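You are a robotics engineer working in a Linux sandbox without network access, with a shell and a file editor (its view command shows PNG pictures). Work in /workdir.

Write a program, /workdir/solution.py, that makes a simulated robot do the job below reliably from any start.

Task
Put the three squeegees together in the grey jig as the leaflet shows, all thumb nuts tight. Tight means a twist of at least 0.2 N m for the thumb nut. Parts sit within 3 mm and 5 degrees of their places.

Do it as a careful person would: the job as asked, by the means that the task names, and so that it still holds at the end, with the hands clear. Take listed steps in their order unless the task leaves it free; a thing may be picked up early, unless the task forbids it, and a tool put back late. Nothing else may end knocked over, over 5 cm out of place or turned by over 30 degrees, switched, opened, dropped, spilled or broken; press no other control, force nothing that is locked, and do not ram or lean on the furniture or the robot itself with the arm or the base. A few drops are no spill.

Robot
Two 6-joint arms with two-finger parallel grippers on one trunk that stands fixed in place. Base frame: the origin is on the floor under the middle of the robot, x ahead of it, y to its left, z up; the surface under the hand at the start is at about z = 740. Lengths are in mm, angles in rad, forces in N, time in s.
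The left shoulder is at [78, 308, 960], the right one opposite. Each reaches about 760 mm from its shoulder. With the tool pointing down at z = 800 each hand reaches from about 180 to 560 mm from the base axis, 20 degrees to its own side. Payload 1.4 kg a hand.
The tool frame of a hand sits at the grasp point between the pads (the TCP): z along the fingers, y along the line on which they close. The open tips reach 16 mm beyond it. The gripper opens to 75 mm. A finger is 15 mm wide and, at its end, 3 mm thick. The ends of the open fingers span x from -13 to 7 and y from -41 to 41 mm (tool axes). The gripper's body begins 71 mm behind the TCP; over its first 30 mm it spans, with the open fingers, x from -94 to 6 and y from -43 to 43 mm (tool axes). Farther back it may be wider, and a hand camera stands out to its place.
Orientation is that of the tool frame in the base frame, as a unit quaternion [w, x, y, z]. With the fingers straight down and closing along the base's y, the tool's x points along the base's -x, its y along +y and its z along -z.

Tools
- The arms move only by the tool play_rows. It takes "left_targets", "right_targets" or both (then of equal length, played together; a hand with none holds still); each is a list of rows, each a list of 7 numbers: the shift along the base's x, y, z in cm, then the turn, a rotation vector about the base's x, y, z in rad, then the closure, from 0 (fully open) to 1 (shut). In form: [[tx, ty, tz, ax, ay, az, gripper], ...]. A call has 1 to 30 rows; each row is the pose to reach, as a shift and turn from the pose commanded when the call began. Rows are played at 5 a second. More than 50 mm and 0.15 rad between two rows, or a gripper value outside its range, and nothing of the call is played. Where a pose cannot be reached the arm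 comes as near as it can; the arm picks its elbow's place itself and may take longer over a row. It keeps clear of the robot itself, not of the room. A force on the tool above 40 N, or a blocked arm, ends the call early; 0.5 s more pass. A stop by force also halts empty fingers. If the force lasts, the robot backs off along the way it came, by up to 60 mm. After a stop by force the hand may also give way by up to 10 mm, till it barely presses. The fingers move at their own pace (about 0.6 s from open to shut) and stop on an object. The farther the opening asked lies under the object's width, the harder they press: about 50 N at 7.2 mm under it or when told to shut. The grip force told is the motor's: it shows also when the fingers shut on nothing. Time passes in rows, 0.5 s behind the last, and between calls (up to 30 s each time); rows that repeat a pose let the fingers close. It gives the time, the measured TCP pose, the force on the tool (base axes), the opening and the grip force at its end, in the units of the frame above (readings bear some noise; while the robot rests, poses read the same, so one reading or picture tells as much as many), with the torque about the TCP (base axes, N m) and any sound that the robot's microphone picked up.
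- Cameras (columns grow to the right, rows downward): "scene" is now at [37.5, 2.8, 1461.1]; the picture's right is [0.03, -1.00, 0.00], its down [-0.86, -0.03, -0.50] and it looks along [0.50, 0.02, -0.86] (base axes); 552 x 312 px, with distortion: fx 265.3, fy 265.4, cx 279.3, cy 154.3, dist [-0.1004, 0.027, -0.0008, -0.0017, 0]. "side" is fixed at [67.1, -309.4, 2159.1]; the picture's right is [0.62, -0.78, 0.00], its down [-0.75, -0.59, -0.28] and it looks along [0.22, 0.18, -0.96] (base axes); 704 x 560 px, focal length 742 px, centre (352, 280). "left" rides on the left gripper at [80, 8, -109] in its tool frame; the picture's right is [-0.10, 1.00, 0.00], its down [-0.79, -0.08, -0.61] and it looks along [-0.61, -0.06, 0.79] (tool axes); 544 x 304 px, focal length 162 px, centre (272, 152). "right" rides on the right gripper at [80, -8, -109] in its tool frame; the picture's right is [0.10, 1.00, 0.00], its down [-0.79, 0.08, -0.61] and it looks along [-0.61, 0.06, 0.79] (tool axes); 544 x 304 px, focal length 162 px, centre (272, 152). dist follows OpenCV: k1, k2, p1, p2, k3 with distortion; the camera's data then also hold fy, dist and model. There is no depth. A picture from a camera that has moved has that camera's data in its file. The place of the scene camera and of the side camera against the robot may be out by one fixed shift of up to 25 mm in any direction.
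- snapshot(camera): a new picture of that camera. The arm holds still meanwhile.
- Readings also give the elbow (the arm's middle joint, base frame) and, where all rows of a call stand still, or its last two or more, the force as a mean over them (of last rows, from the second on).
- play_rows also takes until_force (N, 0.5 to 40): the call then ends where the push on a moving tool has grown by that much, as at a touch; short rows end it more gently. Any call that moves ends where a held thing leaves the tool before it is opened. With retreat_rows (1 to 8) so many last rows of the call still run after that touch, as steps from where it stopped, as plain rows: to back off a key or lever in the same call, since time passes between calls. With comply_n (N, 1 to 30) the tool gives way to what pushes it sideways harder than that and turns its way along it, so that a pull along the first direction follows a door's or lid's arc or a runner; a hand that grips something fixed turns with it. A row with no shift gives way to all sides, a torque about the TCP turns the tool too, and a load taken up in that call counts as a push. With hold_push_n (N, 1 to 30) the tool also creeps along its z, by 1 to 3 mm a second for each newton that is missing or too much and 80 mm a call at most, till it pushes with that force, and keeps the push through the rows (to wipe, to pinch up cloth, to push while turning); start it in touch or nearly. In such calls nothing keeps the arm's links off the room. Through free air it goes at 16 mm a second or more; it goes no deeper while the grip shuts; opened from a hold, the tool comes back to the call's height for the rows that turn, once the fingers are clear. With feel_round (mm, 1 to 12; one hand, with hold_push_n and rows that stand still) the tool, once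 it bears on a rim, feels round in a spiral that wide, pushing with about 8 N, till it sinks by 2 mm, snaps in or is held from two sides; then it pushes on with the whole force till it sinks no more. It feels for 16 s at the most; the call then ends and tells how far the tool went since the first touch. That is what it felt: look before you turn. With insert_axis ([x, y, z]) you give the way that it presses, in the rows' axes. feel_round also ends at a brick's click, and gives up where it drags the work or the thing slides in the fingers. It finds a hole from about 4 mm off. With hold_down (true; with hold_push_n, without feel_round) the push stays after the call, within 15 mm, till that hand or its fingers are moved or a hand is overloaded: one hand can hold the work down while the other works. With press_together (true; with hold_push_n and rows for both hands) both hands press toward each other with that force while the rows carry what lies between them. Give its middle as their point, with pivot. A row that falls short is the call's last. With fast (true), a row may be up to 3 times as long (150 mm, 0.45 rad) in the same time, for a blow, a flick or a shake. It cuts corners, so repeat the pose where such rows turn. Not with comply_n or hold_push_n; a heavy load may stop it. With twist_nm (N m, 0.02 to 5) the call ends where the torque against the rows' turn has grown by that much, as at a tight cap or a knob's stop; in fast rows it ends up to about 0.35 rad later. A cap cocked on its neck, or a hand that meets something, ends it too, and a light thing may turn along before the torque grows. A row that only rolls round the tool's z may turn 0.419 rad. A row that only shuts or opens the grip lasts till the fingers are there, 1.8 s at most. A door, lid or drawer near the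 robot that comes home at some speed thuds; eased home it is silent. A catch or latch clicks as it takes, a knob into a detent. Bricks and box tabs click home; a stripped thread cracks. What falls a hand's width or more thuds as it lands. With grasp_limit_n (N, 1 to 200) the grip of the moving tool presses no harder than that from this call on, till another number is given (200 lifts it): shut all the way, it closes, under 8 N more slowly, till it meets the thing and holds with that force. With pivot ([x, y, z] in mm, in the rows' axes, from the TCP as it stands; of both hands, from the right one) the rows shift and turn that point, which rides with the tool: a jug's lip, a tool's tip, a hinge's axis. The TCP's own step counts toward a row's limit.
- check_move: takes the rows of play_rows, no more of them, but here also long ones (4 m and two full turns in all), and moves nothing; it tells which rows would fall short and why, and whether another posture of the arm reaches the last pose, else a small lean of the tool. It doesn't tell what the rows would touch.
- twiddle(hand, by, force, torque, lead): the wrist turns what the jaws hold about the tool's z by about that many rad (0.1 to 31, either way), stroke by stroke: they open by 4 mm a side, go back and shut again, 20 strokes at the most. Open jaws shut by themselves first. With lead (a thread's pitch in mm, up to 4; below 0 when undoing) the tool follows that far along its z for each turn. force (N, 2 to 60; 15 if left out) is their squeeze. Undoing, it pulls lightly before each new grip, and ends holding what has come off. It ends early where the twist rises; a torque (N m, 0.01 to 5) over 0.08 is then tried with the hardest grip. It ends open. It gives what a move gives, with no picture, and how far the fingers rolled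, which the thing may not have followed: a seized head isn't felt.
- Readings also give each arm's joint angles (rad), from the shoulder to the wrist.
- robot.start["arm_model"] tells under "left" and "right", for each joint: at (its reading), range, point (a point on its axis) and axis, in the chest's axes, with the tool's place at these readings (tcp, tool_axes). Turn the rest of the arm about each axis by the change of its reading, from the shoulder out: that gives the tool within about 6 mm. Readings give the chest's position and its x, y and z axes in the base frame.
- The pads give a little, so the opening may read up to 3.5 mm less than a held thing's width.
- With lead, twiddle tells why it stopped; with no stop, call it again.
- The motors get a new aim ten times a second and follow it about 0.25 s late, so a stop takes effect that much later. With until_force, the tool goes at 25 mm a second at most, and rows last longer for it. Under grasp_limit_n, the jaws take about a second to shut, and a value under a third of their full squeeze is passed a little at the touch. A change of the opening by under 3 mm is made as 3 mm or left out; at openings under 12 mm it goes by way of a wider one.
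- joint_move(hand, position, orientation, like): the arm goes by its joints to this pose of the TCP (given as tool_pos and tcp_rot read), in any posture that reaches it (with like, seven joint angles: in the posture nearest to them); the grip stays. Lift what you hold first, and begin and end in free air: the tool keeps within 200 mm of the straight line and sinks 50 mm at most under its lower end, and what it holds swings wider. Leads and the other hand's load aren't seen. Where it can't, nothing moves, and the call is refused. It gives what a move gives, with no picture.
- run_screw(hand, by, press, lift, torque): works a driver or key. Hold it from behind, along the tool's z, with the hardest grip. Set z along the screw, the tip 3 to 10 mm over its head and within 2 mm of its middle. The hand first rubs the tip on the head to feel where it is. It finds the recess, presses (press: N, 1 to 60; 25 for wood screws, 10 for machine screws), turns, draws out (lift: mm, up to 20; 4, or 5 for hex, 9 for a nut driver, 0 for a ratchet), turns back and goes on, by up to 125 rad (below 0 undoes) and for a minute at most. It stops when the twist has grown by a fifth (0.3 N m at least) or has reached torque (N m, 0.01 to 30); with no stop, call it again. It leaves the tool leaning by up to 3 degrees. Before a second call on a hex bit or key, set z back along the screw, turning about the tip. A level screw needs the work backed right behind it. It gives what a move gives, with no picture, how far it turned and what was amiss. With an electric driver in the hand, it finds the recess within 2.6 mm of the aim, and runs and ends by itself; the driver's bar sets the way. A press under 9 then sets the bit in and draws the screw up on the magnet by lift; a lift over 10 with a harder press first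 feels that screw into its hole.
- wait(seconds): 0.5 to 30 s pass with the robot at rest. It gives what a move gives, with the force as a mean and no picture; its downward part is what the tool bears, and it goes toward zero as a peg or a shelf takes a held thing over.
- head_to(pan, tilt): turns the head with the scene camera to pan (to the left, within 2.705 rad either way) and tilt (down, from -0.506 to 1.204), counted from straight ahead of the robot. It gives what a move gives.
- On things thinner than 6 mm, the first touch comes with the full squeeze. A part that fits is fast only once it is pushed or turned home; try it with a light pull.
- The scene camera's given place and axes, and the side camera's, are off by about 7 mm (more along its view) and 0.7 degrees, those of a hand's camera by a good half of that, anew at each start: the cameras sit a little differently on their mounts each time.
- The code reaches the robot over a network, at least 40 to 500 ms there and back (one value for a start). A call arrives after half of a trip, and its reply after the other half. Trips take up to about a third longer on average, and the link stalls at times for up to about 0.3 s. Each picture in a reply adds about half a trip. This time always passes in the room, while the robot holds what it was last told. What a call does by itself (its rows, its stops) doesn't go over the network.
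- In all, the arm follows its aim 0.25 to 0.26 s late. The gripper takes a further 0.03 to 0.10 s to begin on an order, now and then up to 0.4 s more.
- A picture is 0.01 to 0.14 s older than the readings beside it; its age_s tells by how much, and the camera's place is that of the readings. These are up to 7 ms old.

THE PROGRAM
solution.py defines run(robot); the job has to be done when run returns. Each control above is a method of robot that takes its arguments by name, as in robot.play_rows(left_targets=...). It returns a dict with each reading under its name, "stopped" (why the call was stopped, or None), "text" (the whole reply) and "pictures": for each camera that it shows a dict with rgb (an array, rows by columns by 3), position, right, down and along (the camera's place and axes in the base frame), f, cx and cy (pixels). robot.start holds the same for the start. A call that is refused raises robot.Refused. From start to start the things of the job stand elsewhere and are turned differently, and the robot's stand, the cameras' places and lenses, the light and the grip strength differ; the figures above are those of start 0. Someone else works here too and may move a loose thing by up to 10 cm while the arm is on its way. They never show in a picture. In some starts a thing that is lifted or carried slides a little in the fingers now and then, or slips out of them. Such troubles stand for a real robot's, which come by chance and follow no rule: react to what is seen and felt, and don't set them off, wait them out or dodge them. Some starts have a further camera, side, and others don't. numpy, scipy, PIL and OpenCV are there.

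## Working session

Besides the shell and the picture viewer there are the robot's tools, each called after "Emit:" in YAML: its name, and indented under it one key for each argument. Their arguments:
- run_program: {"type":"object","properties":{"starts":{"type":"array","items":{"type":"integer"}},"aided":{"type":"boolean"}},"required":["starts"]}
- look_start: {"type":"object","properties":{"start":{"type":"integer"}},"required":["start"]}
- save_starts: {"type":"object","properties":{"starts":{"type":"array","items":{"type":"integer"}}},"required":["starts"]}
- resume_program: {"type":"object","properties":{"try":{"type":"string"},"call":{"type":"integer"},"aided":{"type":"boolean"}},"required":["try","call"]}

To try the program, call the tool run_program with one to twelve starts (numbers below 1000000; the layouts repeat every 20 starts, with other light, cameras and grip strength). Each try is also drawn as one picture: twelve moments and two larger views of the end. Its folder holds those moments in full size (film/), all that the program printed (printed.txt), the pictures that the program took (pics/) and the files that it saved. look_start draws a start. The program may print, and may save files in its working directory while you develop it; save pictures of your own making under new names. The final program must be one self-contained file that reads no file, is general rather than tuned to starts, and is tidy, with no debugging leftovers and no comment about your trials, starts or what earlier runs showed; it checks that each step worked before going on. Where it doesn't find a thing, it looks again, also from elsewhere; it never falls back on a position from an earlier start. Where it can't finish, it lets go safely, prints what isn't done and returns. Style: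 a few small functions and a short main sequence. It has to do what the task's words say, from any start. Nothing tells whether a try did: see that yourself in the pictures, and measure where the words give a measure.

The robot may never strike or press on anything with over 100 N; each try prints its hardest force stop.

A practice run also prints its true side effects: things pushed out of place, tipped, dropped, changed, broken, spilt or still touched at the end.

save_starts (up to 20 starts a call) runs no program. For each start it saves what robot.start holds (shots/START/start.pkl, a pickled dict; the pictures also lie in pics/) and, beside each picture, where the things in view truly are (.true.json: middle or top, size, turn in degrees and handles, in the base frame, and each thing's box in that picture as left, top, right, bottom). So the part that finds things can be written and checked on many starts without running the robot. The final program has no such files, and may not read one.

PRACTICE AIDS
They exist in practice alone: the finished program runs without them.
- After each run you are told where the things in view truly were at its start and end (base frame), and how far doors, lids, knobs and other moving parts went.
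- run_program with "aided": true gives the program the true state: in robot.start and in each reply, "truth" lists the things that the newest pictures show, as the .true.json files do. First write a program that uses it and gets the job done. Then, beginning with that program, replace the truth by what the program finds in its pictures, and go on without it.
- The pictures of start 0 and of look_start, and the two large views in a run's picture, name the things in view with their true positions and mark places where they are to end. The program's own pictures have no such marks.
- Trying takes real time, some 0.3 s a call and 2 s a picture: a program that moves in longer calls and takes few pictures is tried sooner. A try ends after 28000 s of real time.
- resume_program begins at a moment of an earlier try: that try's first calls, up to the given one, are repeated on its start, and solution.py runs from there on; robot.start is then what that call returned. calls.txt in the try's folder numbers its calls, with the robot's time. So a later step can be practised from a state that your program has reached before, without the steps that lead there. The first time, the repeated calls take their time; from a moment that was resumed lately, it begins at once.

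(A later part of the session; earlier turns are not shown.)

```bash
cd /workdir && ls; wc -l src/*; cat dev.sh build.sh; cat src/a_core.py
```

```text
__pycache__
build.sh
dev
dev.sh
lib0.py
pics
runs
shots
solution.py
src
start0
tmp
vis0.py
  472 src/a_core.py
  115 src/b_cal.py
  191 src/c_parts.py
  145 src/d_bench.py
   27 src/dbg.py
  367 src/e_steps.py
    2 src/load.py
   18 src/spy.py
   11 src/x_blk.py
   18 src/x_body.py
   21 src/x_collect.py
   28 src/x_dev.py
   24 src/x_look.py
   10 src/x_nutviews.py
   17 src/x_res.py
 1466 total
#!/bin/bash
cd /workdir; (cat src/[a-e]_*.py src/dbg.py src/spy.py; echo 'RESUME=None;SKIP=();STOP=99;TRIES=10;EXTRA=0'; echo "$2"; cat src/x_$1.py) > solution.py; python3 tmp/names.py solution.py
#!/bin/bash
# the final file
cd /workdir; cat src/[a-f]_*.py | grep -v '#D$' > solution.py; python3 tmp/names.py solution.py
"""Puts three squeegees together in the jig: handles, rubbers, clamp bars, thumb nuts. Lengths in mm, angles in rad."""
from copy import copy
from dataclasses import dataclass, replace

import cv2
import numpy as np
from numpy.linalg import inv, norm
from scipy.optimize import least_squares
from scipy.spatial.transform import Rotation

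DEG = np.pi / 180
UP = np.array([0, 0, 1.])
TABLE, MAT, RAILS = 740, 749, 757           # heights in the room
TIP = 16                                    # the fingertips reach so far beyond the TCP


class Trouble(Exception):
    """A step did not work."""


# ---------------------------------------------------------------- rigid poses

def rigid(shift=(0, 0, 0), turn=(0, 0, 0)):
    shift, turn = (np.array(part, float) for part in np.broadcast_arrays(shift, turn))
    pose = np.zeros(shift.shape[:-1] + (4, 4))
    pose[..., :3, :3] = Rotation.from_rotvec(turn.reshape(-1, 3)).as_matrix().reshape(pose[..., :3, :3].shape)
    pose[..., :3, 3], pose[..., 3, 3] = shift, 1
    return pose


def at(x=0, y=0, z=0, yaw=0):
    return rigid(np.stack(np.broadcast_arrays(x, y, z), -1), np.multiply.outer(yaw, UP))


def raised(pose, height):
    return at(z=height) @ pose


def from_six(numbers):
    return rigid(numbers[..., :3], numbers[..., 3:])


def six(pose):
    """A pose as its shift and its rotation vector."""
    turn = Rotation.from_matrix(pose[..., :3, :3].reshape(-1, 3, 3)).as_rotvec()
    return np.concatenate([pose[..., :3, 3], turn.reshape(pose.shape[:-2] + (3,))], -1)


def apply(pose, points):
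    shift = pose[:3, 3] if pose.ndim == 2 else pose[..., None, :3, 3]
    return np.asarray(points) @ np.swapaxes(pose[..., :3, :3], -1, -2) + shift


def heading(vector):
    return np.arctan2(vector[..., 1], vector[..., 0])


def yaw_of(pose):
    return heading(pose[..., 0])


def tilt_of(pose):
    return np.arccos(np.clip(pose[..., 2, 2], -1, 1))


def unit(vector):
    return vector / (norm(vector, axis=-1, keepdims=True) + 1e-9)


def grid(*axes):
    return np.stack(np.meshgrid(*axes, indexing='ij'), -1).reshape(-1, len(axes))


DOWN = rigid(turn=(0, np.pi, 0))
NUDGES = np.vstack([np.zeros(6), np.eye(6) * 1e-4])


# ---------------------------------------------------------------- shapes

class Shape:
    """Points on a thing's edges, and its convex solids. An edge point is a place, a direction and the normals of
    the two faces that meet there; faint ones only show where they are part of the outline."""

    def __init__(self):
        self.edges, self.faint, self.solids = np.zeros((0, 4, 3)), np.zeros(0, bool), []

    def mark(self, rows, faint=False):
        self.edges = np.concatenate([self.edges, np.reshape(rows, (-1, 4, 3))])
        self.faint = np.concatenate([self.faint, np.broadcast_to(faint, len(rows))])
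        return self

    def line(self, a, b, face1, face2, gap=2.5, faint=False):
        a, b = np.array(a, float), np.array(b, float)
        places = np.linspace(a, b, min(int(norm(b - a) / gap), 24) + 2)[1:-1]
        return self.mark([[place, unit(b - a), face1, face2] for place in places], faint)

    def prism(self, profile, x0, x1, gap=2.5, faint=False):
        """A counter-clockwise (y, z) profile drawn out along x."""
        profile = np.array(profile, float)
        ahead = np.roll(profile, -1, 0)
        normals = unit(np.cross(np.c_[np.zeros(len(profile)), ahead - profile], [1, 0, 0]))
        for k, (a, b) in enumerate(zip(profile, ahead)):
            self.line([x0, *a], [x1, *a], normals[k - 1], normals[k], gap, faint)
            self.line([x0, *a], [x0, *b], normals[k], [-1, 0, 0], gap, faint)
            self.line([x1, *a], [x1, *b], normals[k], [1, 0, 0], gap, faint)
        sides = np.c_[normals, -(normals[:, 1:] * profile).sum(1)]
        self.solids.append(np.r_[sides, [[-1, 0, 0, x0], [1, 0, 0, -x1]]])
        return self

    def slab(self, half_x, half_y, height, gap=2.5):
        return self.prism([(-half_y, 0), (half_y, 0), (half_y, height), (-half_y, height)], -half_x, half_x, gap)

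    def hole(self, centre, radius):
        return self.mark([[centre + radius * out, np.cross(UP, out), UP, -out] for out in spokes(16)])

    def lathe(self, profile, count):
        """A convex (radius, z) profile, from below, turned about z."""
        profile = np.array([(0, profile[0][1]), *profile, (0, profile[-1][1])], float)
        slopes, planes = unit(np.diff(profile, axis=0)), []
        for out in spokes(count):
            side, axes = np.cross(UP, out), np.array([out, UP])
            corners, faces = profile @ axes, slopes[:, ::-1] * [1, -1] @ axes
            planes += [[*face, -face @ corner] for face, corner in zip(faces, corners)]
            self.mark([[corner, side, *pair] for corner, *pair in zip(corners[1:], faces, faces[1:])], True)
            for a, b, face in zip(corners[1:], corners[2:-1], faces[1:]):
                self.line(a, b, face - side * np.pi / count, face + side * np.pi / count, 1.8, True)
        self.solids.append(np.array(planes))
        return self

    def add(self, other, pose=np.eye(4)):
        self.solids = self.solids + [planes @ inv(pose) for planes in other.solids]
        moved = other.edges @ pose[:3, :3].T
        moved[:, 0] += pose[:3, 3]
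        return self.mark(moved, other.faint)

    def points(self, pose):
        return apply(pose, self.edges[:, 0])

    def hides(self, eye, points):
        hidden = np.zeros(len(points), bool)
        for planes in self.solids:
            start, slope = planes @ [*eye, 1] + .15, (points - eye) @ planes[:, :3].T + 1e-9
            cut = -start / slope
            hidden |= np.where(slope < 0, cut, 0).max(1) < np.where(slope > 0, cut, 1).min(1)
        return hidden


def spokes(count):
    return at(yaw=np.arange(count) * 2 * np.pi / count)[:, :3, 0]


# In the frames of the jig and its parts, x runs along the squeegees, y to their backs and z up from the underside.
LENGTHS, SLOT_Y, STUD_X, STUD_Y, STUD_TOP = (100, 150, 200), (-90, 5, 100), (30, 50, 70), -15, 34
PLATE, SLOT_HALF = 16, 28.5


def jig_shape():
    jig = Shape().slab(129.2, 149.35, PLATE, 5)
    top = jig.edges[:, 0, 2] == PLATE
    jig.edges, jig.faint = jig.edges[top], jig.faint[top]
    wall = Shape().prism([(0, 0), (8, 0), (8, 8), (2, 8), (0, 6.3)], -28, 0, 2.6, True)
    for length, y in zip(LENGTHS, SLOT_Y):
        for quarter in range(4):
            along, across = (length / 2 + .5, SLOT_HALF)[::1 - 2 * (quarter % 2)]
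            for end in (along + 8, 20 - along):
                jig.add(wall, at(0, y, PLATE, quarter * np.pi / 2) @ at(end, across))
    return jig


def handle_shape(size):
    half, ridge = LENGTHS[size] / 2, [(28, 0), (28, 15), (23, 20), (-2, 20)]
    handle = Shape().prism([(-28, 0), *ridge, (-2, 8), (-28, 8)], -half, half)
    handle.solids = Shape().slab(half, 28, 8).prism([(-2, 0), *ridge], -half, half).solids
    stud = Shape().lathe([(3, 8), (3, STUD_TOP - .6), (2.4, STUD_TOP)], 16)
    return handle.add(stud, at(-STUD_X[size], STUD_Y)).add(stud, at(STUD_X[size], STUD_Y))


def strip_shape(size, width, thickness, hole_y):
    strip = Shape().slab(LENGTHS[size] / 2, width / 2, thickness)
    for x in (-STUD_X[size], STUD_X[size]):
        strip.hole(np.array([x, hole_y, thickness]), 3.3)
    return strip


def nut_shape():
    """A little smaller than it is, as its colour shows it."""
    return Shape().lathe([(7.4, .5), (7.4, 6.5)], 24).lathe([(12, 6.5), (12, 14.7), (11, 15.7)], 40).hole(UP * 16, 2.3)


FINGER_BACK = [(5.74, 3, 14), (5.95, 4.52, 5), (5.24, 7.2, -8), (6.55, 11.18, -22), (6.13, 17.69, -36)]
FINGER_PAD = [(-5.24, 0, 15), (-18.3, 0, 0), (-30.96, 0, -20)]


def finger_shape(opening):
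    fingers = Shape()
    for side in (-1, 1):
        for chain in (FINGER_BACK, FINGER_PAD, [(5, 0, 16.8), (5, 3, 16.8)], [(4.5, 0, 15.35), (-5.5, 0, 15.35)]):
            points = (np.array(chain) + [0, opening / 2, 0]) * [1, side, 1]
                fingers.line(a, b, [1, 0, -1], [-1, 0, 1], 2)
    return fingers


# ---------------------------------------------------------------- pictures

def sample(image, spots):
    if not spots.size:
        return np.zeros(spots.shape[:-1] + image.shape[2:])
    return cv2.remap(image, spots.astype(np.float32), None, cv2.INTER_LINEAR)


class View:
    """A picture with its camera's pose in the room, and the colour in which that camera shows the jig's grey."""

    def __init__(self, picture, pose=None, grey=None):
        self.data, self.rgb, self.grey = picture, picture['rgb'].astype(np.float32), grey
        self.light = cv2.GaussianBlur((self.rgb / 255) ** 2.2, (0, 0), .6)
        self.free = np.ones(self.rgb.shape[:2], np.float32)
        axes = np.transpose([picture['right'], picture['down'], picture['along']])
        self.pose = rigid(picture['position'], Rotation.from_matrix(axes).as_rotvec()) if pose is None else pose

    def pixels(self, points):
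        """Where points of the room lie in the picture."""
        data, local = self.data, (points - self.pose[:3, 3]) @ self.pose[:3, :3]
        x, y = (local[..., k] / np.maximum(local[..., 2], 1) for k in (0, 1))
        if 'dist' in data:
            k1, k2, p1, p2, k3 = data['dist']
            r = np.minimum(x * x + y * y, 3)
            gain = 1 + k1 * r + k2 * r ** 2 + k3 * r ** 3
            x, y = x * gain + 2 * p1 * x * y + p2 * (r + 2 * x * x), y * gain + p1 * (r + 2 * y * y) + 2 * p2 * x * y
        return np.stack([data['f'] * x + data['cx'] - .5, data.get('fy', data['f']) * y + data['cy'] - .5], -1)

    def cover(self, points):
        """Leave out the part of the picture that these points span."""
        hull = cv2.convexHull(np.round(self.pixels(points)).astype(np.int32))
        cv2.fillConvexPoly(self.free, hull, 0)
        cv2.polylines(self.free, [hull], True, 0, 5)

    def outline(self, shape, pose):
        """The shape's edge points that show at this pose, with their pixels and their normals in the picture."""
        points, along, face1, face2 = shape.edges.transpose(1, 0, 2)
        eye, spots = apply(inv(pose), self.pose[:3, 3]), self.pixels(apply(pose, points))
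        front1, front2 = (((eye - points) * face).sum(1) > 0 for face in (face1, face2))
        clear = sample(self.free, spots[None])[0] > .99
        shown = np.flatnonzero(np.where(shape.faint, front1 ^ front2, front1 | front2) & clear)
        shown = shown[~shape.hides(eye, points[shown])]
        tangent = unit(self.pixels(apply(pose, points[shown] + .1 * along[shown])) - spots[shown])
        return points[shown], spots[shown], tangent[:, ::-1] * [1, -1]

    def edges_near(self, spots, normals, reach):
        """The strongest edge within reach of each spot, along its normal: its pixel and a weight."""
        steps = np.arange(-reach - 1, reach + 1.01, .5)
        line = spots[:, None] + normals[:, None] * steps[:, None]
        colour = sum(sample(self.light, line + k * normals[:, None, ::-1] * [1, -1]) for k in (-1, 0, 1)) / 3
        slope = norm(colour[:, 2:] - colour[:, :-2], axis=2)
        contrast = 116 * slope[:, 1:-1] / (colour[:, 2:-2].mean(2) + .01) ** .55
        before, here, after, steps = slope[:, :-2], slope[:, 1:-1], slope[:, 2:], steps[2:-2]
        score = np.where((here >= before) & (here > after), contrast, 0) * np.exp(-.5 * (steps / reach) ** 2)
        best = np.arange(len(spots)), score.argmax(1)
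        fine = np.clip((before - after)[best] / np.minimum((before - 2 * here + after)[best], -1e-6) / 4, -.5, .5)
        weight = np.clip((contrast[best] - 4) / 20, 0, 1) * (score[best] > 0)
        return spots + normals * (steps[best[1]] + fine)[:, None], weight


@dataclass
class Fit:
    pose: np.ndarray
    information: np.ndarray
    points: np.ndarray                      # the shape's edge points that show, and whether the picture has an edge there
    met: np.ndarray

    @property
    def share(self):
        return self.met.sum() / max(len(self.met), 1)


def fit(view, shape, guess, spread, reach):
    """Lay the shape on the picture's edges, from a guess that may be off by the spread and by reach pixels."""
    change, prior = np.zeros(6), np.diag(np.array(spread, float) ** -2)
    for reach in np.geomspace(reach, 1.5, 6):
        points, spots, normals = view.outline(shape, guess @ from_six(change))
        if len(points) < 12:
            return Fit(guess, prior, points, np.zeros(len(points), bool))
        edges, weight = view.edges_near(spots, normals, reach)
        for _ in range(3):
            miss = ((view.pixels(apply(guess @ from_six(change + NUDGES), points)) - edges) * normals).sum(-1)
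            slope, trust = (miss[1:] - miss[0]) * 1e4, 4 * weight / (1 + (4 * miss[0] / reach) ** 2)
            information = (slope * trust) @ slope.T + prior
            change -= np.linalg.solve(information, (slope * trust) @ miss[0] + prior @ change)
    return Fit(guess @ from_six(change), information, points, (abs(miss[0]) < .7) & (weight > .2))


def best_fit(view, shape, guesses, spread, reach):
    return max((fit(view, shape, guess, spread, reach) for guess in guesses), key=lambda found: found.share)


def likeliest(view, shape, poses, count):
    """Of many similar poses, a few distinct ones at which the shape lies best on the picture's edges."""
    points, _, normals = view.outline(shape, poses[len(poses) // 2])
    some = slice(None, None, len(points) // 120 + 1)
    soft, spots = cv2.GaussianBlur(np.log(view.rgb + 12), (0, 0), 1.3), view.pixels(apply(poses, points[some]))
    slopes = [sample(cv2.Sobel(soft, -1, 1 - k, k) * view.free[..., None], spots) for k in (0, 1)]
    scores = np.minimum(abs(slopes[0] * normals[some, :1] + slopes[1] * normals[some, 1:]).max(2), .7).sum(1)
    for _ in range(count):
        best = scores.argmax()
        yield poses[best]
        scores[norm(spots - spots[best], axis=2).sum(1) < 4 * spots.shape[1]] = 0


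NEARBY = rigid(grid(np.arange(-21, 22, 3), np.arange(-21, 22, 3), (-7, 0, 7)))


def locate(view, shape, guess, spread, shifts=NEARBY, enough=.6):
    """The shape's fit at the guess or, if the picture doesn't bear that out well enough, at one of the shifts."""
    found = fit(view, shape, guess, spread, 5)
    if found.share < enough:
        found = best_fit(view, shape, [found.pose, *likeliest(view, shape, guess @ shifts, 3)], spread, 4)
    return found


# ---------------------------------------------------------------- arms

# An arm's errors: of its base (6), its joints (6) and its camera (6), and the shift that stretching adds (3).
ERROR_SPREAD = np.r_[25, 25, 6, .015, .015, .01, .015, .015, .02, [.06] * 3, 2.3, 2.3, 4.7, [.006] * 3, 10, 10, 3]

# The corners of a gripper and its camera, and the front, half width and top of the beam that bears the arms.
HAND = np.r_[grid((6, -94), (-69, 69), (-101, -140)), grid([110], (-25, 25), (-85, -125))]
BEAM = (165, 410, 905)


def stretch(angles):
    """0 while the elbow is well bent, growing to about 1 as it straightens and the readings stray."""
    return np.maximum(0, .96 - angles[..., 2]) / .4


class Arm:
    """One arm. Its poses are true ones: the readings are corrected by the errors that its camera has shown."""

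    def __init__(self, robot, side):
        self.robot, self.side, self.reply, self.closure = robot, side, robot.start, 0.
        model, chest = robot.start['arm_model'][side], np.array(robot.start['chest position'])
        self.used = [k for k, (low, high) in enumerate(model['range']) if low < high]
        self.zero, self.range, points, axes = (
            np.array(model[key])[self.used] for key in ('at', 'range', 'point', 'axis'))
        self.points, self.axes = points + chest, unit(axes)
        self.range[2, 0] = .4                                   # keep the elbow bent
        self.rest = rigid(model['tcp'] + chest, Rotation.from_matrix(np.transpose(model['tool_axes'])).as_rotvec())
        self.mount = inv(self.rest) @ View(robot.start['pictures'][side]).pose
        self.errors, self.grey, self.aim = np.zeros(len(ERROR_SPREAD)), None, self.angles()

    @property
    def base(self):
        return self.points[0, :2] + self.errors[:2]

    def read(self, name):
        return np.array(self.reply[f'{self.side}_{name}'], float)

    def chain(self, angles):
        """The tool's pose as the motors reckon it."""
        turns = rigid(turn=self.axes * (angles - self.zero)[..., None])
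        turns[..., :3, 3] = self.points - (turns[..., :3, :3] @ self.points[..., None])[..., 0]
        pose = self.rest
        for k in range(5, -1, -1):
            pose = turns[..., k, :, :] @ pose
        return pose

    def angles(self):
        """The joint angles, refined by the finer reading of the tool's place."""
        angles = self.read('joint angles')[self.used]
        places = self.chain(angles + NUDGES)[:, :3, 3]
        return angles + np.linalg.pinv((places[1:] - places[0]).T * 1e4) @ (self.read('tool_pos') - places[0])

    def tool(self, angles=None, errors=None):
        angles, errors = self.angles() if angles is None else angles, self.errors if errors is None else errors
        shoulder = rigid(self.points[1])
        pose = shoulder @ from_six(errors[:6]) @ inv(shoulder) @ self.chain(angles + errors[6:12])
        pose[..., :3, 3] += stretch(angles)[..., None] * errors[18:]
        return pose

    def lens(self, errors=None):
        """The camera's pose in the tool's frame."""
        return self.mount @ from_six((self.errors if errors is None else errors)[12:18])

    def solve(self, goals):
        """Joint angles that bring the tool to the goals, and by how much each is missed or lies in the robot's body."""
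        outward = heading((goals @ [-44, 0, -240, 1])[..., :2] - self.base)
        roll = (yaw_of(goals) - outward) % (2 * np.pi) - np.pi
        sense = self.axes[0, 2]
        angles = np.stack(np.broadcast_arrays(sense * outward, .6, 1.4, 1., 1.57, -sense * roll), -1)
        for _ in range(12):
            miss = six(inv(goals)[..., None, :, :] @ self.tool(angles[..., None, :] + NUDGES)) * np.repeat([1, 200], 3)
            slope, miss = (miss[..., 1:, :] - miss[..., :1, :]) * 1e4, miss[..., 0, :]
            change = np.linalg.solve(slope @ np.swapaxes(slope, -1, -2) + np.eye(6), slope @ miss[..., None])[..., 0]
            change /= np.maximum(1, abs(change).max(-1, keepdims=True) / .5)
            angles = np.clip(angles - change, self.range[:, 0] + .03, self.range[:, 1] - .03)
        in_beam = (BEAM - abs(apply(self.chain(angles), HAND))).min(-1).max(-1)
        return angles, np.maximum(norm(miss, axis=-1), in_beam)

    def reaches(self, goals):
        return self.solve(goals)[1] < .05

    def effort(self, tools):
        """How awkward these poses of the tool are: infinite if near the end of the arm's reach."""
        angles, miss = self.solve(np.array([tools, at(*(10 * unit(tools[:, :2, 3] - self.base)).T, 50) @ tools]))
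        awkward = stretch(angles[0]) ** 2 + (tilt_of(tools @ DOWN) / .6) ** 2 + (angles[0, :, 5] / 2.3) ** 4
        return np.where(miss.max(0) < .05, awkward, np.inf)

    def within_reach(self, goal):
        """The goal, moved towards the arm's base or away from it as far as it takes."""
        goals = rigid(np.outer(sorted(range(-80, 240, 8), key=abs), [*unit(self.base - goal[:2, 3]), 0])) @ goal
        return goals[self.reaches(goals).argmax()]

    def go(self, *goals, opening=None, pace=35, rest=0, follow=.2, **limits):
        """Move through the goals, evenly in the joints, by up to pace mm a row. Tells whether a limit stopped it."""
        if opening is not None:
            self.closure = float(np.clip(1 - opening / 75, 0, 1))
        path = [self.aim]
        for angles, miss in zip(*self.solve(np.array(goals))) if goals else ():
            if miss > 8:
                raise Trouble(f"a place is out of the {self.side} arm's reach")
            trial = self.chain(np.linspace(path[-1], angles, 9))
            moves = six(inv(trial[:-1]) @ trial[1:]) * 8
            turns = *norm(moves[:, 3:], axis=1), *abs(angles - path[-1])
            rows = max(norm(moves[:, :3], axis=1).max() / pace, max(turns) / .14)
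            path += list(np.linspace(path[-1], angles, int(rows) + 2)[1:])
        poses = self.chain(np.array(path + path[-1:] * (rest if goals else max(rest, 1))))
        for first in range(0, len(poses) - 1, 20):
            start, ahead = poses[first], poses[first + 1:first + 21]
            shifts, turns = ahead[:, :3, 3] - start[:3, 3], six(ahead @ inv(start))[:, 3:]
            rows = np.c_[shifts / 10, turns, np.full(len(ahead), self.closure)]
            self.reply = self.robot.play_rows(**{f'{self.side}_targets': rows.tolist()}, **limits)
            if self.reply['stopped']:
                break
        # The aim is lost at a stop; otherwise the readings only keep it from drifting.
        self.aim = path[-1] + (self.angles() - path[-1]) * (1 if self.reply['stopped'] else follow)
        if self.reply['stopped'] and not limits:
            raise Trouble(self.reply['stopped'])
        return bool(self.reply['stopped'])

    def settle(self, goal):
        """Go to the goal, and make up for what the joints' friction leaves missing."""
        for _ in range(3):
            self.go(goal, follow=.5)
            if norm((self.tool() - goal)[:3, 3]) < 1.3:
                break
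        log('   settled', _ + 1, (self.tool() - goal)[:3, 3]) #D

    def travel(self, goal, height=832, **how):
        """Up, across at a safe height and down to the goal. What the fingers hold stays level."""
        way = self.tool(np.linspace(self.angles(), self.solve(goal)[0], 7))
        way[:, 2, 3] = np.maximum(way[:, 2, 3], height)
        upright = at(*way[:, :3, 3].T, heading(way[:, :3, 1])) @ at(yaw=-np.pi / 2) @ DOWN
        leans = six(inv(upright) @ way)
        way = np.array([self.within_reach(pose) for pose in upright @ from_six(np.linspace(leans[0], leans[-1], 7))])
        self.go(*way[self.reaches(way)], goal, **how)

    def park(self):
        aside = at(260, 1.6 * self.base[1], 960, .7 * np.sign(self.base[1])) @ DOWN
        if norm(self.tool() - aside) > 50:
            self.travel(aside)

    def look(self):
        """A picture from the hand's camera, with the gripper itself left out."""
        tool, half = self.tool(), self.read('grip_width') / 2
        view = View(self.robot.snapshot(camera=self.side)['pictures'][self.side], tool @ self.lens(), self.grey)
        tip = np.array(FINGER_BACK[:3] + FINGER_PAD + [(6, 0, 17), (6, 3, 17)])
        root = np.array(FINGER_BACK[2:] + FINGER_PAD[2:] + [(6, 0, -8), (6, 27, -54), (6, 24, -71), (-60, 0, -71)])
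        for side in (-1, 1):
            for points in (tip, root):
                view.cover(apply(tool, (points + [0, half, 0]) * [1, side, 1]))
        view.cover(apply(tool, grid((6, -94), (-48, 48), (-60, -100))))
        return view
```

```bash
cd /workdir && cat src/b_cal.py
```

```text
# ---------------------------------------------------------------- finding things

CELL = 2                                    # mm in a map of the table
JIG = jig_shape()
LOOSE = (30, 30, 30, .2, .2, .2)            # spreads of a pose: in any way, or for a thing that lies flat
FLAT = (20, 20, 3, .01, .01, .3)


def table_map(view, image, middle, span):
    """The image as from above, on a level through the middle: the places and their values."""
    xs, ys = (np.arange(-half, half + 1, CELL) for half in span)
    places = grid(xs, ys, [0]).reshape(len(xs), len(ys), 3) + middle
    return places, sample(image, view.pixels(places))


def match(places, values, pattern, yaws, count=1):
    """The poses at which a map's values suit a pattern best, each with its score. The pattern lists weights, each
    with the (x, y, half x, half y) boxes over whose mean it counts."""
    size = int(max(np.hypot(abs(x) + dx, abs(y) + dy) for _, boxes in pattern for x, y, dx, dy in boxes) / CELL) + 1
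    steps = np.arange(-size, size + 1) * CELL
    points, stencil = grid(steps, steps)[:, None], np.zeros((len(steps), len(steps)))
    for weight, boxes in pattern:
        boxes = np.array(boxes)
        inside = np.clip((boxes[:, 2:] - abs(points - boxes[:, :2])) / CELL + .5, 0, 1).prod(2).max(1)
        stencil += weight * inside.reshape(stencil.shape) / inside.sum()
    turns = (cv2.getRotationMatrix2D((size, size), yaw / DEG, 1) for yaw in yaws)
    scores = np.array([cv2.filter2D(values, -1, cv2.warpAffine(stencil, turn, stencil.shape)) for turn in turns])
    turn, score = scores.argmax(0), scores.max(0)
    for _ in range(count):
        cell = np.unravel_index(score.argmax(), score.shape)
        yield at(*places[cell], yaws[turn[cell]]), score[cell]
        score[norm(places - places[cell], axis=2) < 22] = -np.inf


def spot_jig(view, shape):
    """The jig's rough pose, from the pattern of its dark brackets."""
    places, grey = table_map(view, np.log(view.rgb.mean(2) + 10), (450, 0, TABLE + PLATE + 4), (330, 400))
    dark = np.minimum(cv2.morphologyEx(grey, cv2.MORPH_BLACKHAT, np.ones((11, 11))), .5)
    corners = [(u, v, length / 2, y) for length, y in zip(LENGTHS, SLOT_Y) for u in (-1, 1) for v in (-1, 1)]
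    walls = [(u * (half - 5), y + v * 32.5, 14, 4) for u, v, half, y in corners]
    walls += [(u * (half + 4.5), y + v * 22.5, 4, 14) for u, v, half, y in corners]
    pose, _ = next(match(places, dark, [(1, walls), (-1, [(0, 0, 125, 145)])], np.arange(0, 360, 3) * DEG))
    return fit(view, shape, pose @ at(z=-PLATE - 4), (20, 20, .01, .001, .001, .1), 2.5)


def plate_colour(view, jig):
    spots = view.pixels(apply(jig, grid(np.arange(-120, 121, 10), np.arange(-140, 141, 10), [PLATE])))[None]
    return np.median(sample(view.rgb, spots)[sample(view.free, spots) > .99], 0)


# ---------------------------------------------------------------- calibration

# Places to see the jig from: the arm's turn past it (degrees), reach, height, lean and its turn inwards (degrees).
CALIBRATION = ((0, 300, 950, 0, 0), (-20, 330, 880, 0, 0), (18, 330, 880, 0, 0), (5, 280, 840, 15, 0),
               (20, 400, 850, 15, -90), (15, 480, 850, 10, 0), (8, 420, 830, 0, 0), (0, 510, 840, 25, 0),
               (-12, 400, 830, 20, 90), (-15, 510, 840, 0, 0), (-28, 560, 850, 20, 0), (-40, 460, 880, 0, 0),
               (-32, 400, 870, 15, 90), (-35, 300, 860, 10, 90), (-5, 360, 830, 10, 180))


def leaning(place, yaw, lean, towards):
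    """A pose of the tool: fingers down and turned by yaw, with their tips leaning towards a heading."""
    return rigid(place, lean * np.array([np.sin(towards), -np.cos(towards), 0])) @ at(yaw=yaw) @ DOWN


def jig_guesses(view, jig):
    """Poses at which the jig would lie on the picture's edges if the camera were turned some other way."""
    turns = grid(np.linspace(-13, 13, 35), np.linspace(-13, 13, 35), np.linspace(-6, 6, 9)) * DEG
    return likeliest(view, JIG, view.pose @ rigid(turn=turns) @ inv(view.pose) @ jig, 4)


def whitening(found, scatter):
    """What a miss of the found pose is multiplied by to count in standard deviations."""
    return np.linalg.cholesky(inv(inv(found.information) + np.diag(np.square(scatter)))).T


def calibrate(arm, jig):
    """Learn the arm's errors from views of the jig and of its own fingers. Tells whether all of them agree."""
    inward, sightings, pictures, fingers = -np.sign(arm.base[1]) * DEG, [], [], []
    arm.errors = np.zeros(len(ERROR_SPREAD))

    def misses(errors):
        angles, seen, scale = map(np.array, zip(*sightings))
        of_jig = scale @ six(inv(arm.tool(angles, errors) @ arm.lens(errors) @ seen) @ jig)[..., None]
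        of_fingers = [scale @ six(inv(arm.lens(errors) @ seen)) for seen, scale in fingers]
        return np.concatenate([errors / ERROR_SPREAD, of_jig.ravel(), *of_fingers])

    def adjust():
        result = least_squares(misses, arm.errors, x_scale=ERROR_SPREAD, loss='soft_l1', f_scale=2)
        arm.errors = result.x
        return np.sqrt(np.mean(result.fun ** 2))

    for number, (turn, reach, height, lean, towards) in enumerate(CALIBRATION):
        outward = heading(jig[:2, 3] - arm.base) + inward * turn
        place = at(*arm.base, height, outward) @ at(reach)
        roll = np.clip(heading(apply(inv(place), jig[:3, 3])), -1.7, 1.7)
        arm.go(arm.within_reach(leaning(place[:3, 3], outward + roll, lean * DEG, outward + inward * towards)), opening=75)
        view = arm.look()
        pictures.append(view.rgb)
        found = best_fit(view, JIG, jig_guesses(view, jig) if len(sightings) < 4 else [jig], LOOSE, 8)
        if found.share > .7:
            arm.grey = arm.grey if sightings else plate_colour(view, found.pose)
            scatter = [.8 + 3 * stretch(arm.angles())] * 3 + [.0025] * 3
            sightings.append((arm.angles(), inv(view.pose) @ found.pose, whitening(found, scatter)))
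            if adjust() > 4:
                return False
        elif number - len(sightings) > 2:
            return False
    own = View({**view.data, 'rgb': np.mean(pictures, 0)}, arm.mount)
    found = best_fit(own, finger_shape(arm.read('grip_width')), rigid(grid((-3, 3), (-3, 3), (-5, 5))),
                     (3, 3, 4, .004, .004, .004), 6)
    fingers.append((inv(arm.mount) @ found.pose, whitening(found, [.2, .2, .3] + [.003] * 3)))
    log('cal', arm.side, len(sightings), round(adjust(), 2), round(found.share, 2), arm.errors[:3], arm.errors[3:12] / DEG, arm.errors[12:15], arm.errors[18:]) #D
    return adjust() < 2.5
```

```bash
cd /workdir && cat src/c_parts.py src/d_bench.py
```

```text
# ---------------------------------------------------------------- the parts

SIZES = ('short', 'medium', 'long')
LEANS = np.arange(-35, 36, 5) * DEG
ALL_ROUND = np.arange(0, 360, 20) * DEG


def grips(place, depth, yaws=(0, np.pi), leans=LEANS):
    """Poses of the tool with its fingertips so far past a place, leaning about the line on which they close."""
    yaw, lean = grid(yaws, leans).T
    return at(*place, yaw) @ DOWN @ rigid(turn=np.outer(lean, [0, -1, 0])) @ at(2, 0, depth - TIP)


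def tipped(yaws, tilts):
    yaw, tilt = grid(yaws, tilts).T
    return at(yaw=yaw) @ rigid(turn=np.outer(tilt, [0, 1, 0]))


class Thing:
    """Something that the fingers go to: they line up so far above it, by pictures in which it may stray so much."""

    hover, stray = 22, (10, 10, 6, .02, .02, .1)

    def __init__(self, name, shape):
        self.name, self.shape = name, shape

    def filtered(self, view):
        return view


class Part(Thing):
    """A part of one of the squeegees. Of each kind, colour and tolerance hold log(red / green), log(blue / green) and
    log(green) against the jig's grey; it is taken at its neck, with width between the fingers; twins are the turns
    at which it looks the same; it rests at rim above its seat if it misses the way in, is let go at release above
    it, and then seems to be no more than slack above it."""

    hover, stray, view_rolls, twins = 15, (8, 8, 4, .01, .01, .3), (0,), at(yaw=[0])
    hold_spread = (3, .5, 1.5, .01, .04, .008)
    slides = from_six(grid(np.arange(-24, 25, 1.5), [0], (-6, -3, 0, 3), [0], np.arange(-12, 13, 2) * DEG, [0]))
    nearby = at(*grid(np.arange(-24, 25, 3), np.arange(-24, 25, 2), (-8, 0, 8, 16, 24), np.arange(-6, 7, 2) * DEG).T)

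    def __init__(self, slot, name, shape, size, seat):
        super().__init__(f'{SIZES[slot]} {name}', shape)
        self.slot, self.size, self.seat = slot, np.array(size), at(0, SLOT_Y[slot], PLATE) @ at(*seat)

    def measure(self, views, rough):
        """Its pose near the rough one, or None unless both its ends show, which tells it from a longer or shorter part."""
        view, = views
        guesses = [pose for yaw in (0, np.pi) for pose in likeliest(view, self.shape, rough @ at(yaw=yaw) @ self.nearby, 3)]
        found = fit(view, self.shape, best_fit(view, self.shape, guesses, self.spread, 5).pose, self.spread, 3)
        shot('examine', view, self, found, rough) #D
        ends = (found.met[side * found.points[:, 0] > self.size[0] / 2 - 25] for side in (-1, 1))
        if found.share > .5 and all(met.sum() > .48 * len(met) for met in ends):
            return found.pose if tilt_of(found.pose) > 3 * DEG else at(*found.pose[:3, 3], yaw_of(found.pose))

    def fit_held(self, view, guess):
        return locate(view, self.shape, guess, self.hold_spread, self.slides, .8)


class Handle(Part):
    colour, tolerance, spread = (.25, -.39, -.3), (.08, .09, .7), (20, 20, 8, .06, .08, .3)
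    neck, width, rim, release, slack = (0, 13, 16.5), 30, 8, 0, 3.5
    grips = grips(neck, 6.5)

    def __init__(self, slot):
        super().__init__(slot, 'handle', handle_shape(slot), (LENGTHS[slot], 56, 20), (0, 0, 0))


class Strip(Part):
    spread, neck, slack = (20, 20, 8, .02, .04, .3), (0, 0, 3), 8
    grips = grips(neck, 4)


class Rubber(Strip):
    tolerance, width, rim, release = (.13, .2, .5), 42, 26, 13.5

    def __init__(self, slot):
        super().__init__(slot, 'rubber', strip_shape(slot, 42, 7, 9), (LENGTHS[slot], 42, 7), (0, STUD_Y - 9, 8))
        self.colour = ((-.42, .4, -.3), (-.6, -.43, 0), (.45, -.85, -.1))[slot]


class Bar(Strip):
    colour, tolerance, twins = (0, 0, .25), (.1, .1, .17), at(yaw=[0, np.pi])
    width, rim, release = 22, 19, 6.5

    def __init__(self, slot):
        super().__init__(slot, 'bar', strip_shape(slot, 22, 5, 0), (LENGTHS[slot], 22, 5), (0, STUD_Y, 15))


class Nut(Part):
    colour, tolerance, twins = (.24, -.9, -.4), (.13, .2, .75), at(yaw=ALL_ROUND)
    neck, width, rim, release, slack = (0, 0, 11), 26, 14, 4, 9.5
    grips = grips(neck, 7, [0])
    stray, view_rolls, hold_spread = (8, 8, 4, .01, .01, .01), (-55 * DEG, 55 * DEG), (3, .5, .01, .001, .001, .001)
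    turns = np.r_[[np.eye(4)], tipped(np.arange(0, 360, 10) * DEG, np.arange(10, 181, 10) * DEG)]

    def __init__(self, slot, side):
        name = f"squeegee's {'left' if side < 0 else 'right'} nut"
        super().__init__(slot, name, nut_shape(), (24, 24, 16), (side * STUD_X[slot], STUD_Y, 20))

    def measure(self, views, rough):
        """It may lie in any way, so it is tried at all turns, and placed where the rays from the views meet."""
        middle = next((pose for pose, _ in spot(views[0], self, rough[:3, 3], (30, 30), 1)), rough)[:3, 3] + 8 * UP
        for turns in (self.turns[::37], self.turns):
            scores, rays = map(np.array, zip(*(sight_nut(view, middle, turns) for view in views)))
            scores[:, 0] += 5.5                                 # in doubt it is upright
            best = scores.sum(0).argmax()
            across = np.eye(3) - rays[:, best, None] * rays[:, best, :, None]
            middle = np.linalg.solve(across.sum(0), sum(plane @ view.pose[:3, 3] for plane, view in zip(across, views)))
        for view in views: shot('examine', view, self, Fit(rigid(middle) @ turns[best] @ at(z=-8), 0, 0, np.arange(1000) < scores[views.index(view), best]), rough) #D
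        if scores[:, best].min() > 70:
            return rigid(middle) @ turns[best] @ at(z=-8)

    def filtered(self, view):
        """Its glints would pass for edges, so it is found by the outline of its colour."""
        plain = copy(view)
        plain.light = np.dstack([.2 + .3 * cv2.GaussianBlur(brass(view, .35), (0, 0), .6)] * 2)
        plain.rgb = 255 * plain.light
        return plain

    def fit_held(self, view, guess):
        """In the shade of the fingers its hole is what shows best."""
        plain = self.filtered(view)
        rough = best_fit(plain, self.shape, guess @ at(np.arange(-8, 9, 4)), self.hold_spread, 4)
        return best_fit(plain, Shape().hole(UP * 16, 2.6), [rough.pose, guess], self.hold_spread, 2.5)


# In the leaflet's order. Within a step, a part comes after those that lie where it may have to be shoved.
PARTS = [kind(slot) for kind in (Handle, Rubber) for slot in range(3)] + [Bar(slot) for slot in (2, 1, 0)]
PARTS += [Nut(slot, side) for slot in range(3) for side in (-1, 1)]
RING = spokes(24)


def likeness(view, colour, tolerance):
    """For each pixel, from 0 to 1, how like the colour it is."""
    red, green, blue = cv2.split(np.log((cv2.GaussianBlur(view.rgb, (0, 0), .6) + 8) / (view.grey + 8)))
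    miss = (np.dstack([red - green, np.maximum(blue - green, -.9), np.minimum(green, .25)]) - colour) / tolerance
    return np.exp(-.5 * np.square(miss).sum(2)).astype(np.float32)


def brass(view, enough):
    """For each pixel, from 0 to 1, how like a nut's colour it is, in light or shade."""
    return np.minimum(likeness(view, Nut.colour, (*Nut.tolerance[:2], 2)) / enough, 1)


def nut_stencil(turn):
    """The outline and the hole of a nut that is turned so, seen along z, in cells of half a millimetre."""
    hub, head, hole = [(7.5, -8), (7.5, -1.5)], [(12.3, -3), (12.3, 7), (11.3, 8)], [(3, 8 * np.sign(turn[2, 2]))]
    layers = np.zeros((2, 65, 65), np.uint8)
    for layer, rings in ((0, hub), (0, head), (1, hole)):
        points = np.concatenate([radius * RING + UP * z for radius, z in rings]) @ turn.T
        cv2.fillConvexPoly(layers[layer], cv2.convexHull(np.int32(512 + 32 * points[:, 1::-1])), 255, cv2.LINE_AA, 4)
    return np.dstack(layers / np.float32(255))


def sight_nut(view, middle, turns):
    """For each turn of a nut near the middle: how well it suits the picture at best, and on which ray it is then."""
    back, steps = unit(view.pose[:3, 3] - middle), np.linspace(-32, 32, 129)
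    side = unit(np.cross(back, view.pose[:3, 1]))
    axes = np.array([side, np.cross(back, side), back])
    spots = view.pixels(middle + grid(steps, steps, [0]).reshape(129, 129, 3) @ axes)
    body = cv2.morphologyEx(sample(brass(view, .45) * view.free, spots), cv2.MORPH_CLOSE, np.ones((11, 11)))
    dark = cv2.morphologyEx(np.log(sample(view.rgb[..., 0], spots) + 10), cv2.MORPH_BLACKHAT, np.ones((15, 15)))
    layers = np.float32(np.dstack([body - .5, 6 * (np.minimum(dark, .7) - .25) * body]) / 4)
    stencils = (nut_stencil(axes @ turn[:3, :3]) for turn in turns)
    scores, cells = zip(*(cv2.minMaxLoc(cv2.matchTemplate(layers, stencil, cv2.TM_CCORR))[1::2] for stencil in stencils))
    return scores, unit(middle + (np.array(cells)[:, ::-1] / 2 - 16) @ axes[:2] - view.pose[:3, 3])


def spot(view, part, middle, span, count):
    """The likeliest rough poses of the part within span of the middle, each with a score of up to 1."""
    x, y, z = part.size / 2
    places, values = table_map(view, likeness(view, part.colour, part.tolerance) * view.free, middle + UP * z, span)
    values = cv2.morphologyEx(np.minimum(1.4 * values, 1), cv2.MORPH_CLOSE, np.ones((5, 5)))
    pattern = [(.5, [(0, 0, x, y)]), (.5, [(end * (x - 7), 0, 5, y) for end in (-1, 1)]),
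               (-.5, [(end * (x + 8), 0, 6, y) for end in (-1, 1)]),
               (-.5, [(0, side * (y + 7), x, 5) for side in (-1, 1)])]
    matches = match(places, values, pattern, np.arange(0, 180 if x > y else 1, 3) * DEG, count)
    return [(pose @ at(z=-z), score) for pose, score in matches if score > .25]


def free_places(view, part, yaw):
    """Poses on the two mats at which the part would have the most room."""
    mat = np.float32(likeness(view, (-.05, -.09, -.38), (.04, .06, .35)) > .2)
    room = mat - 8 * np.float32(likeness(view, Nut.colour, Nut.tolerance) > .3)
    pattern = [(1, [(0, 0, *np.maximum(part.size[:2] / 2 + 10, 42))])]
    maps = (table_map(view, room, (390, y, MAT), (150, 200)) for y in (330, -330))
    poses, scores = map(np.array, zip(*(found for pair in maps for found in match(*pair, pattern, [yaw], 6))))
    return poses[scores > scores.max() - .04]


# ---------------------------------------------------------------- the bench

# Points of the gripper that come near things when it leans: on its fingers, its body and its camera.
GRIPPER = np.r_[grid((6, -42), (-38, 38), [-36]), grid((6, -44, -94), (-43, 0, 43), [-71]),
                grid((60, 115), (-25, 25), [-85])]


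@dataclass
class Plan:
    arm: Arm
    source: np.ndarray                      # the part's pose where it lies
    grip: np.ndarray                        # the tool's pose on the part
    goal: np.ndarray                        # the part's pose where it is to go
    width: float                            # what will lie between the fingers
    effort: float


class Bench:
    """The robot, the jig and the parts that are in it so far."""

    def __init__(self, robot):
        self.robot, self.arms = robot, [Arm(robot, 'left'), Arm(robot, 'right')]
        self.jig, self.home, self.grey, self.fitted, self.tried = None, None, None, [], []

    def work(self, *more):
        """The shape of the jig with the parts in it."""
        shape = Shape().add(JIG)
        for part in {*self.fitted, *more}:
            shape.add(part.shape, part.seat)
        return shape

    def use(self, arm):
        """The arm, with the other one out of its way."""
        self.arms[arm is self.arms[0]].park()
        return arm

    def overview(self, pan=0):
        """A picture from the head, with the arms out of the way."""
        for arm in self.arms:
            arm.park()
        self.robot.head_to(pan=pan, tilt=1)
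        return View(self.robot.snapshot(camera='scene')['pictures']['scene'], grey=self.grey)

    def find_jig(self):
        for pan in (0, .3, -.3):
            view = self.overview(pan)
            found = spot_jig(view, self.work())
            log('jig', fmt(found.pose), round(found.share, 2)) #D
            if found.share > .3:
                self.jig, self.grey = found.pose, plate_colour(view, found.pose) if self.grey is None else self.grey
                return self.jig
        raise Trouble('the jig is not to be seen')

    def nearer_arm(self, pose):
        return min(self.arms, key=lambda arm: norm(pose[:2, 3] - arm.base))

    def view_from_above(self, arm, pose, height, roll=0):
        """A picture from the hand, with the fingers so high over a thing."""
        offset = pose[:2, 3] - arm.base
        lean = np.interp(norm(offset), (140, 300, 650), (-.35, .15, .5))
        tool = leaning(pose[:3, 3] + UP * (height + TIP), heading(offset) + roll, lean, heading(offset))
        arm.travel(arm.within_reach(tool), opening=75)
        return arm.look()

    def searches(self):
        """Pictures of the table: from the head, then from the hands."""
        for pan in (0, .55, -.55):
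            yield self.overview(pan)
        for arm in self.arms:
            for x, y in ((300, .3), (450, .8), (450, 1.4), (280, 1.3)):
                yield self.view_from_above(arm, at(x, y * arm.base[1], MAT), 170)
            arm.park()

    def hide_fitted(self, view, part):
        """The picture without those parts of this kind that are in the jig already."""
        for other in self.fitted:
            if type(other) is type(part):
                view.cover(other.shape.points(self.jig @ other.seat))
        return view

    def examine(self, part, rough):
        """The part's pose from close by, or None if it isn't there."""
        arm, height = self.nearer_arm(rough), max(45, part.size[2] + 18 + part.size[0] / 5)
        views = [self.hide_fitted(self.view_from_above(arm, rough, height, roll), part) for roll in part.view_rolls]
        pose = part.measure(views, rough)
        if pose is None:
            arm.park()
        return pose

    def find(self, part):
        for view in self.searches():
            for rough, score in spot(self.hide_fitted(view, part), part, np.array([450, 0, MAT]), (310, 620), 3):
                log('  spotted', fmt(rough), round(float(score), 2)) #D
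                pose = self.examine(part, rough)
                if pose is not None:
                    return pose
        raise Trouble(f'the {part.name} is not to be found')

    def see_seat(self, view, part, *more):
        """The part's seat as this picture shows it: by the jig, and then by the squeegee, which has play in it."""
        work, stack = self.work(*more), Shape()
        for other in {*self.fitted, *more}:
            if other.slot == part.slot:
                stack.add(other.shape, inv(part.seat) @ other.seat)
        found = locate(view, work, self.jig, (10, 10, 6, .02, .02, .04))
        shot('jig', view, work, found, self.jig) #D
        if found.share < .4:
            raise Trouble('the jig is not where it was')
        self.jig, stack.solids = found.pose, Shape().add(work, inv(part.seat)).solids
        found = fit(view, stack, self.jig @ part.seat, (.6, .6, .2, .001, .001, .006), 2)
        shot('seat', view, stack, found, self.jig @ part.seat) #D
        return found.pose

    def effort(self, arm, tools):
        """How awkward these poses of the tool are: infinite if the gripper comes too near other things."""
        points = apply(inv(self.jig) @ tools, GRIPPER)
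        over_work = np.zeros(points.shape[:-1], bool)
        for part in self.fitted:
            over_work |= (abs(points[..., :2] - part.seat[:2, 3]) < part.size[:2] / 2 + 12).all(-1)
        clear = (points[..., 2] > np.where(over_work, PLATE + 42, 28)).all(-1)
        efforts = np.full(clear.shape, np.inf)
        if clear.any():
            efforts[clear] = arm.effort(tools[clear])
        return efforts

    def hindrance(self, tools, width):
        """What speaks against these grips: the open fingers would come down on the work, or they were tried before."""
        sides = np.r_[grid((-6, 6), (7, 11), [13]), grid((-18, 6), (7, 12), [0]), grid([-30], (7, 15), [-20])]
        points = apply(inv(self.jig) @ tools, np.r_[sides, sides * [1, -1, 1]] + np.repeat([[0, .5, 0], [0, -.5, 0]], 10, 0) * width)
        blocked = self.work().hides(1e4 * UP, points.reshape(-1, 3)).reshape(points.shape[:-1])
        again = sum(np.exp(-norm((tools - tool) * [40, 40, 40, 1], axis=(-2, -1)) / 20) for tool in self.tried)
        return blocked.sum(-1) + again

    def plan(self, sources, options, goals, width):
        """The easiest way to take a thing from one of its equal poses, with one of the grips, to one of the goals."""
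        plans, hindrance = [], self.hindrance(sources[:, None] @ options, width)
        for arm in self.arms if len(goals) else ():
            here = self.effort(arm, sources[:, None] @ options) + hindrance
            usable = np.isfinite(here).any(0)
            there = self.effort(arm, goals[:, None] @ options[usable])
            for grip, start, end in zip(options[usable], here.T[usable], there.T):
                plans.append(Plan(arm, sources[start.argmin()], grip, goals[end.argmin()], width, start.min() + end.min()))
        return min((plan for plan in plans if plan.effort < np.inf), key=lambda plan: plan.effort, default=None)
```

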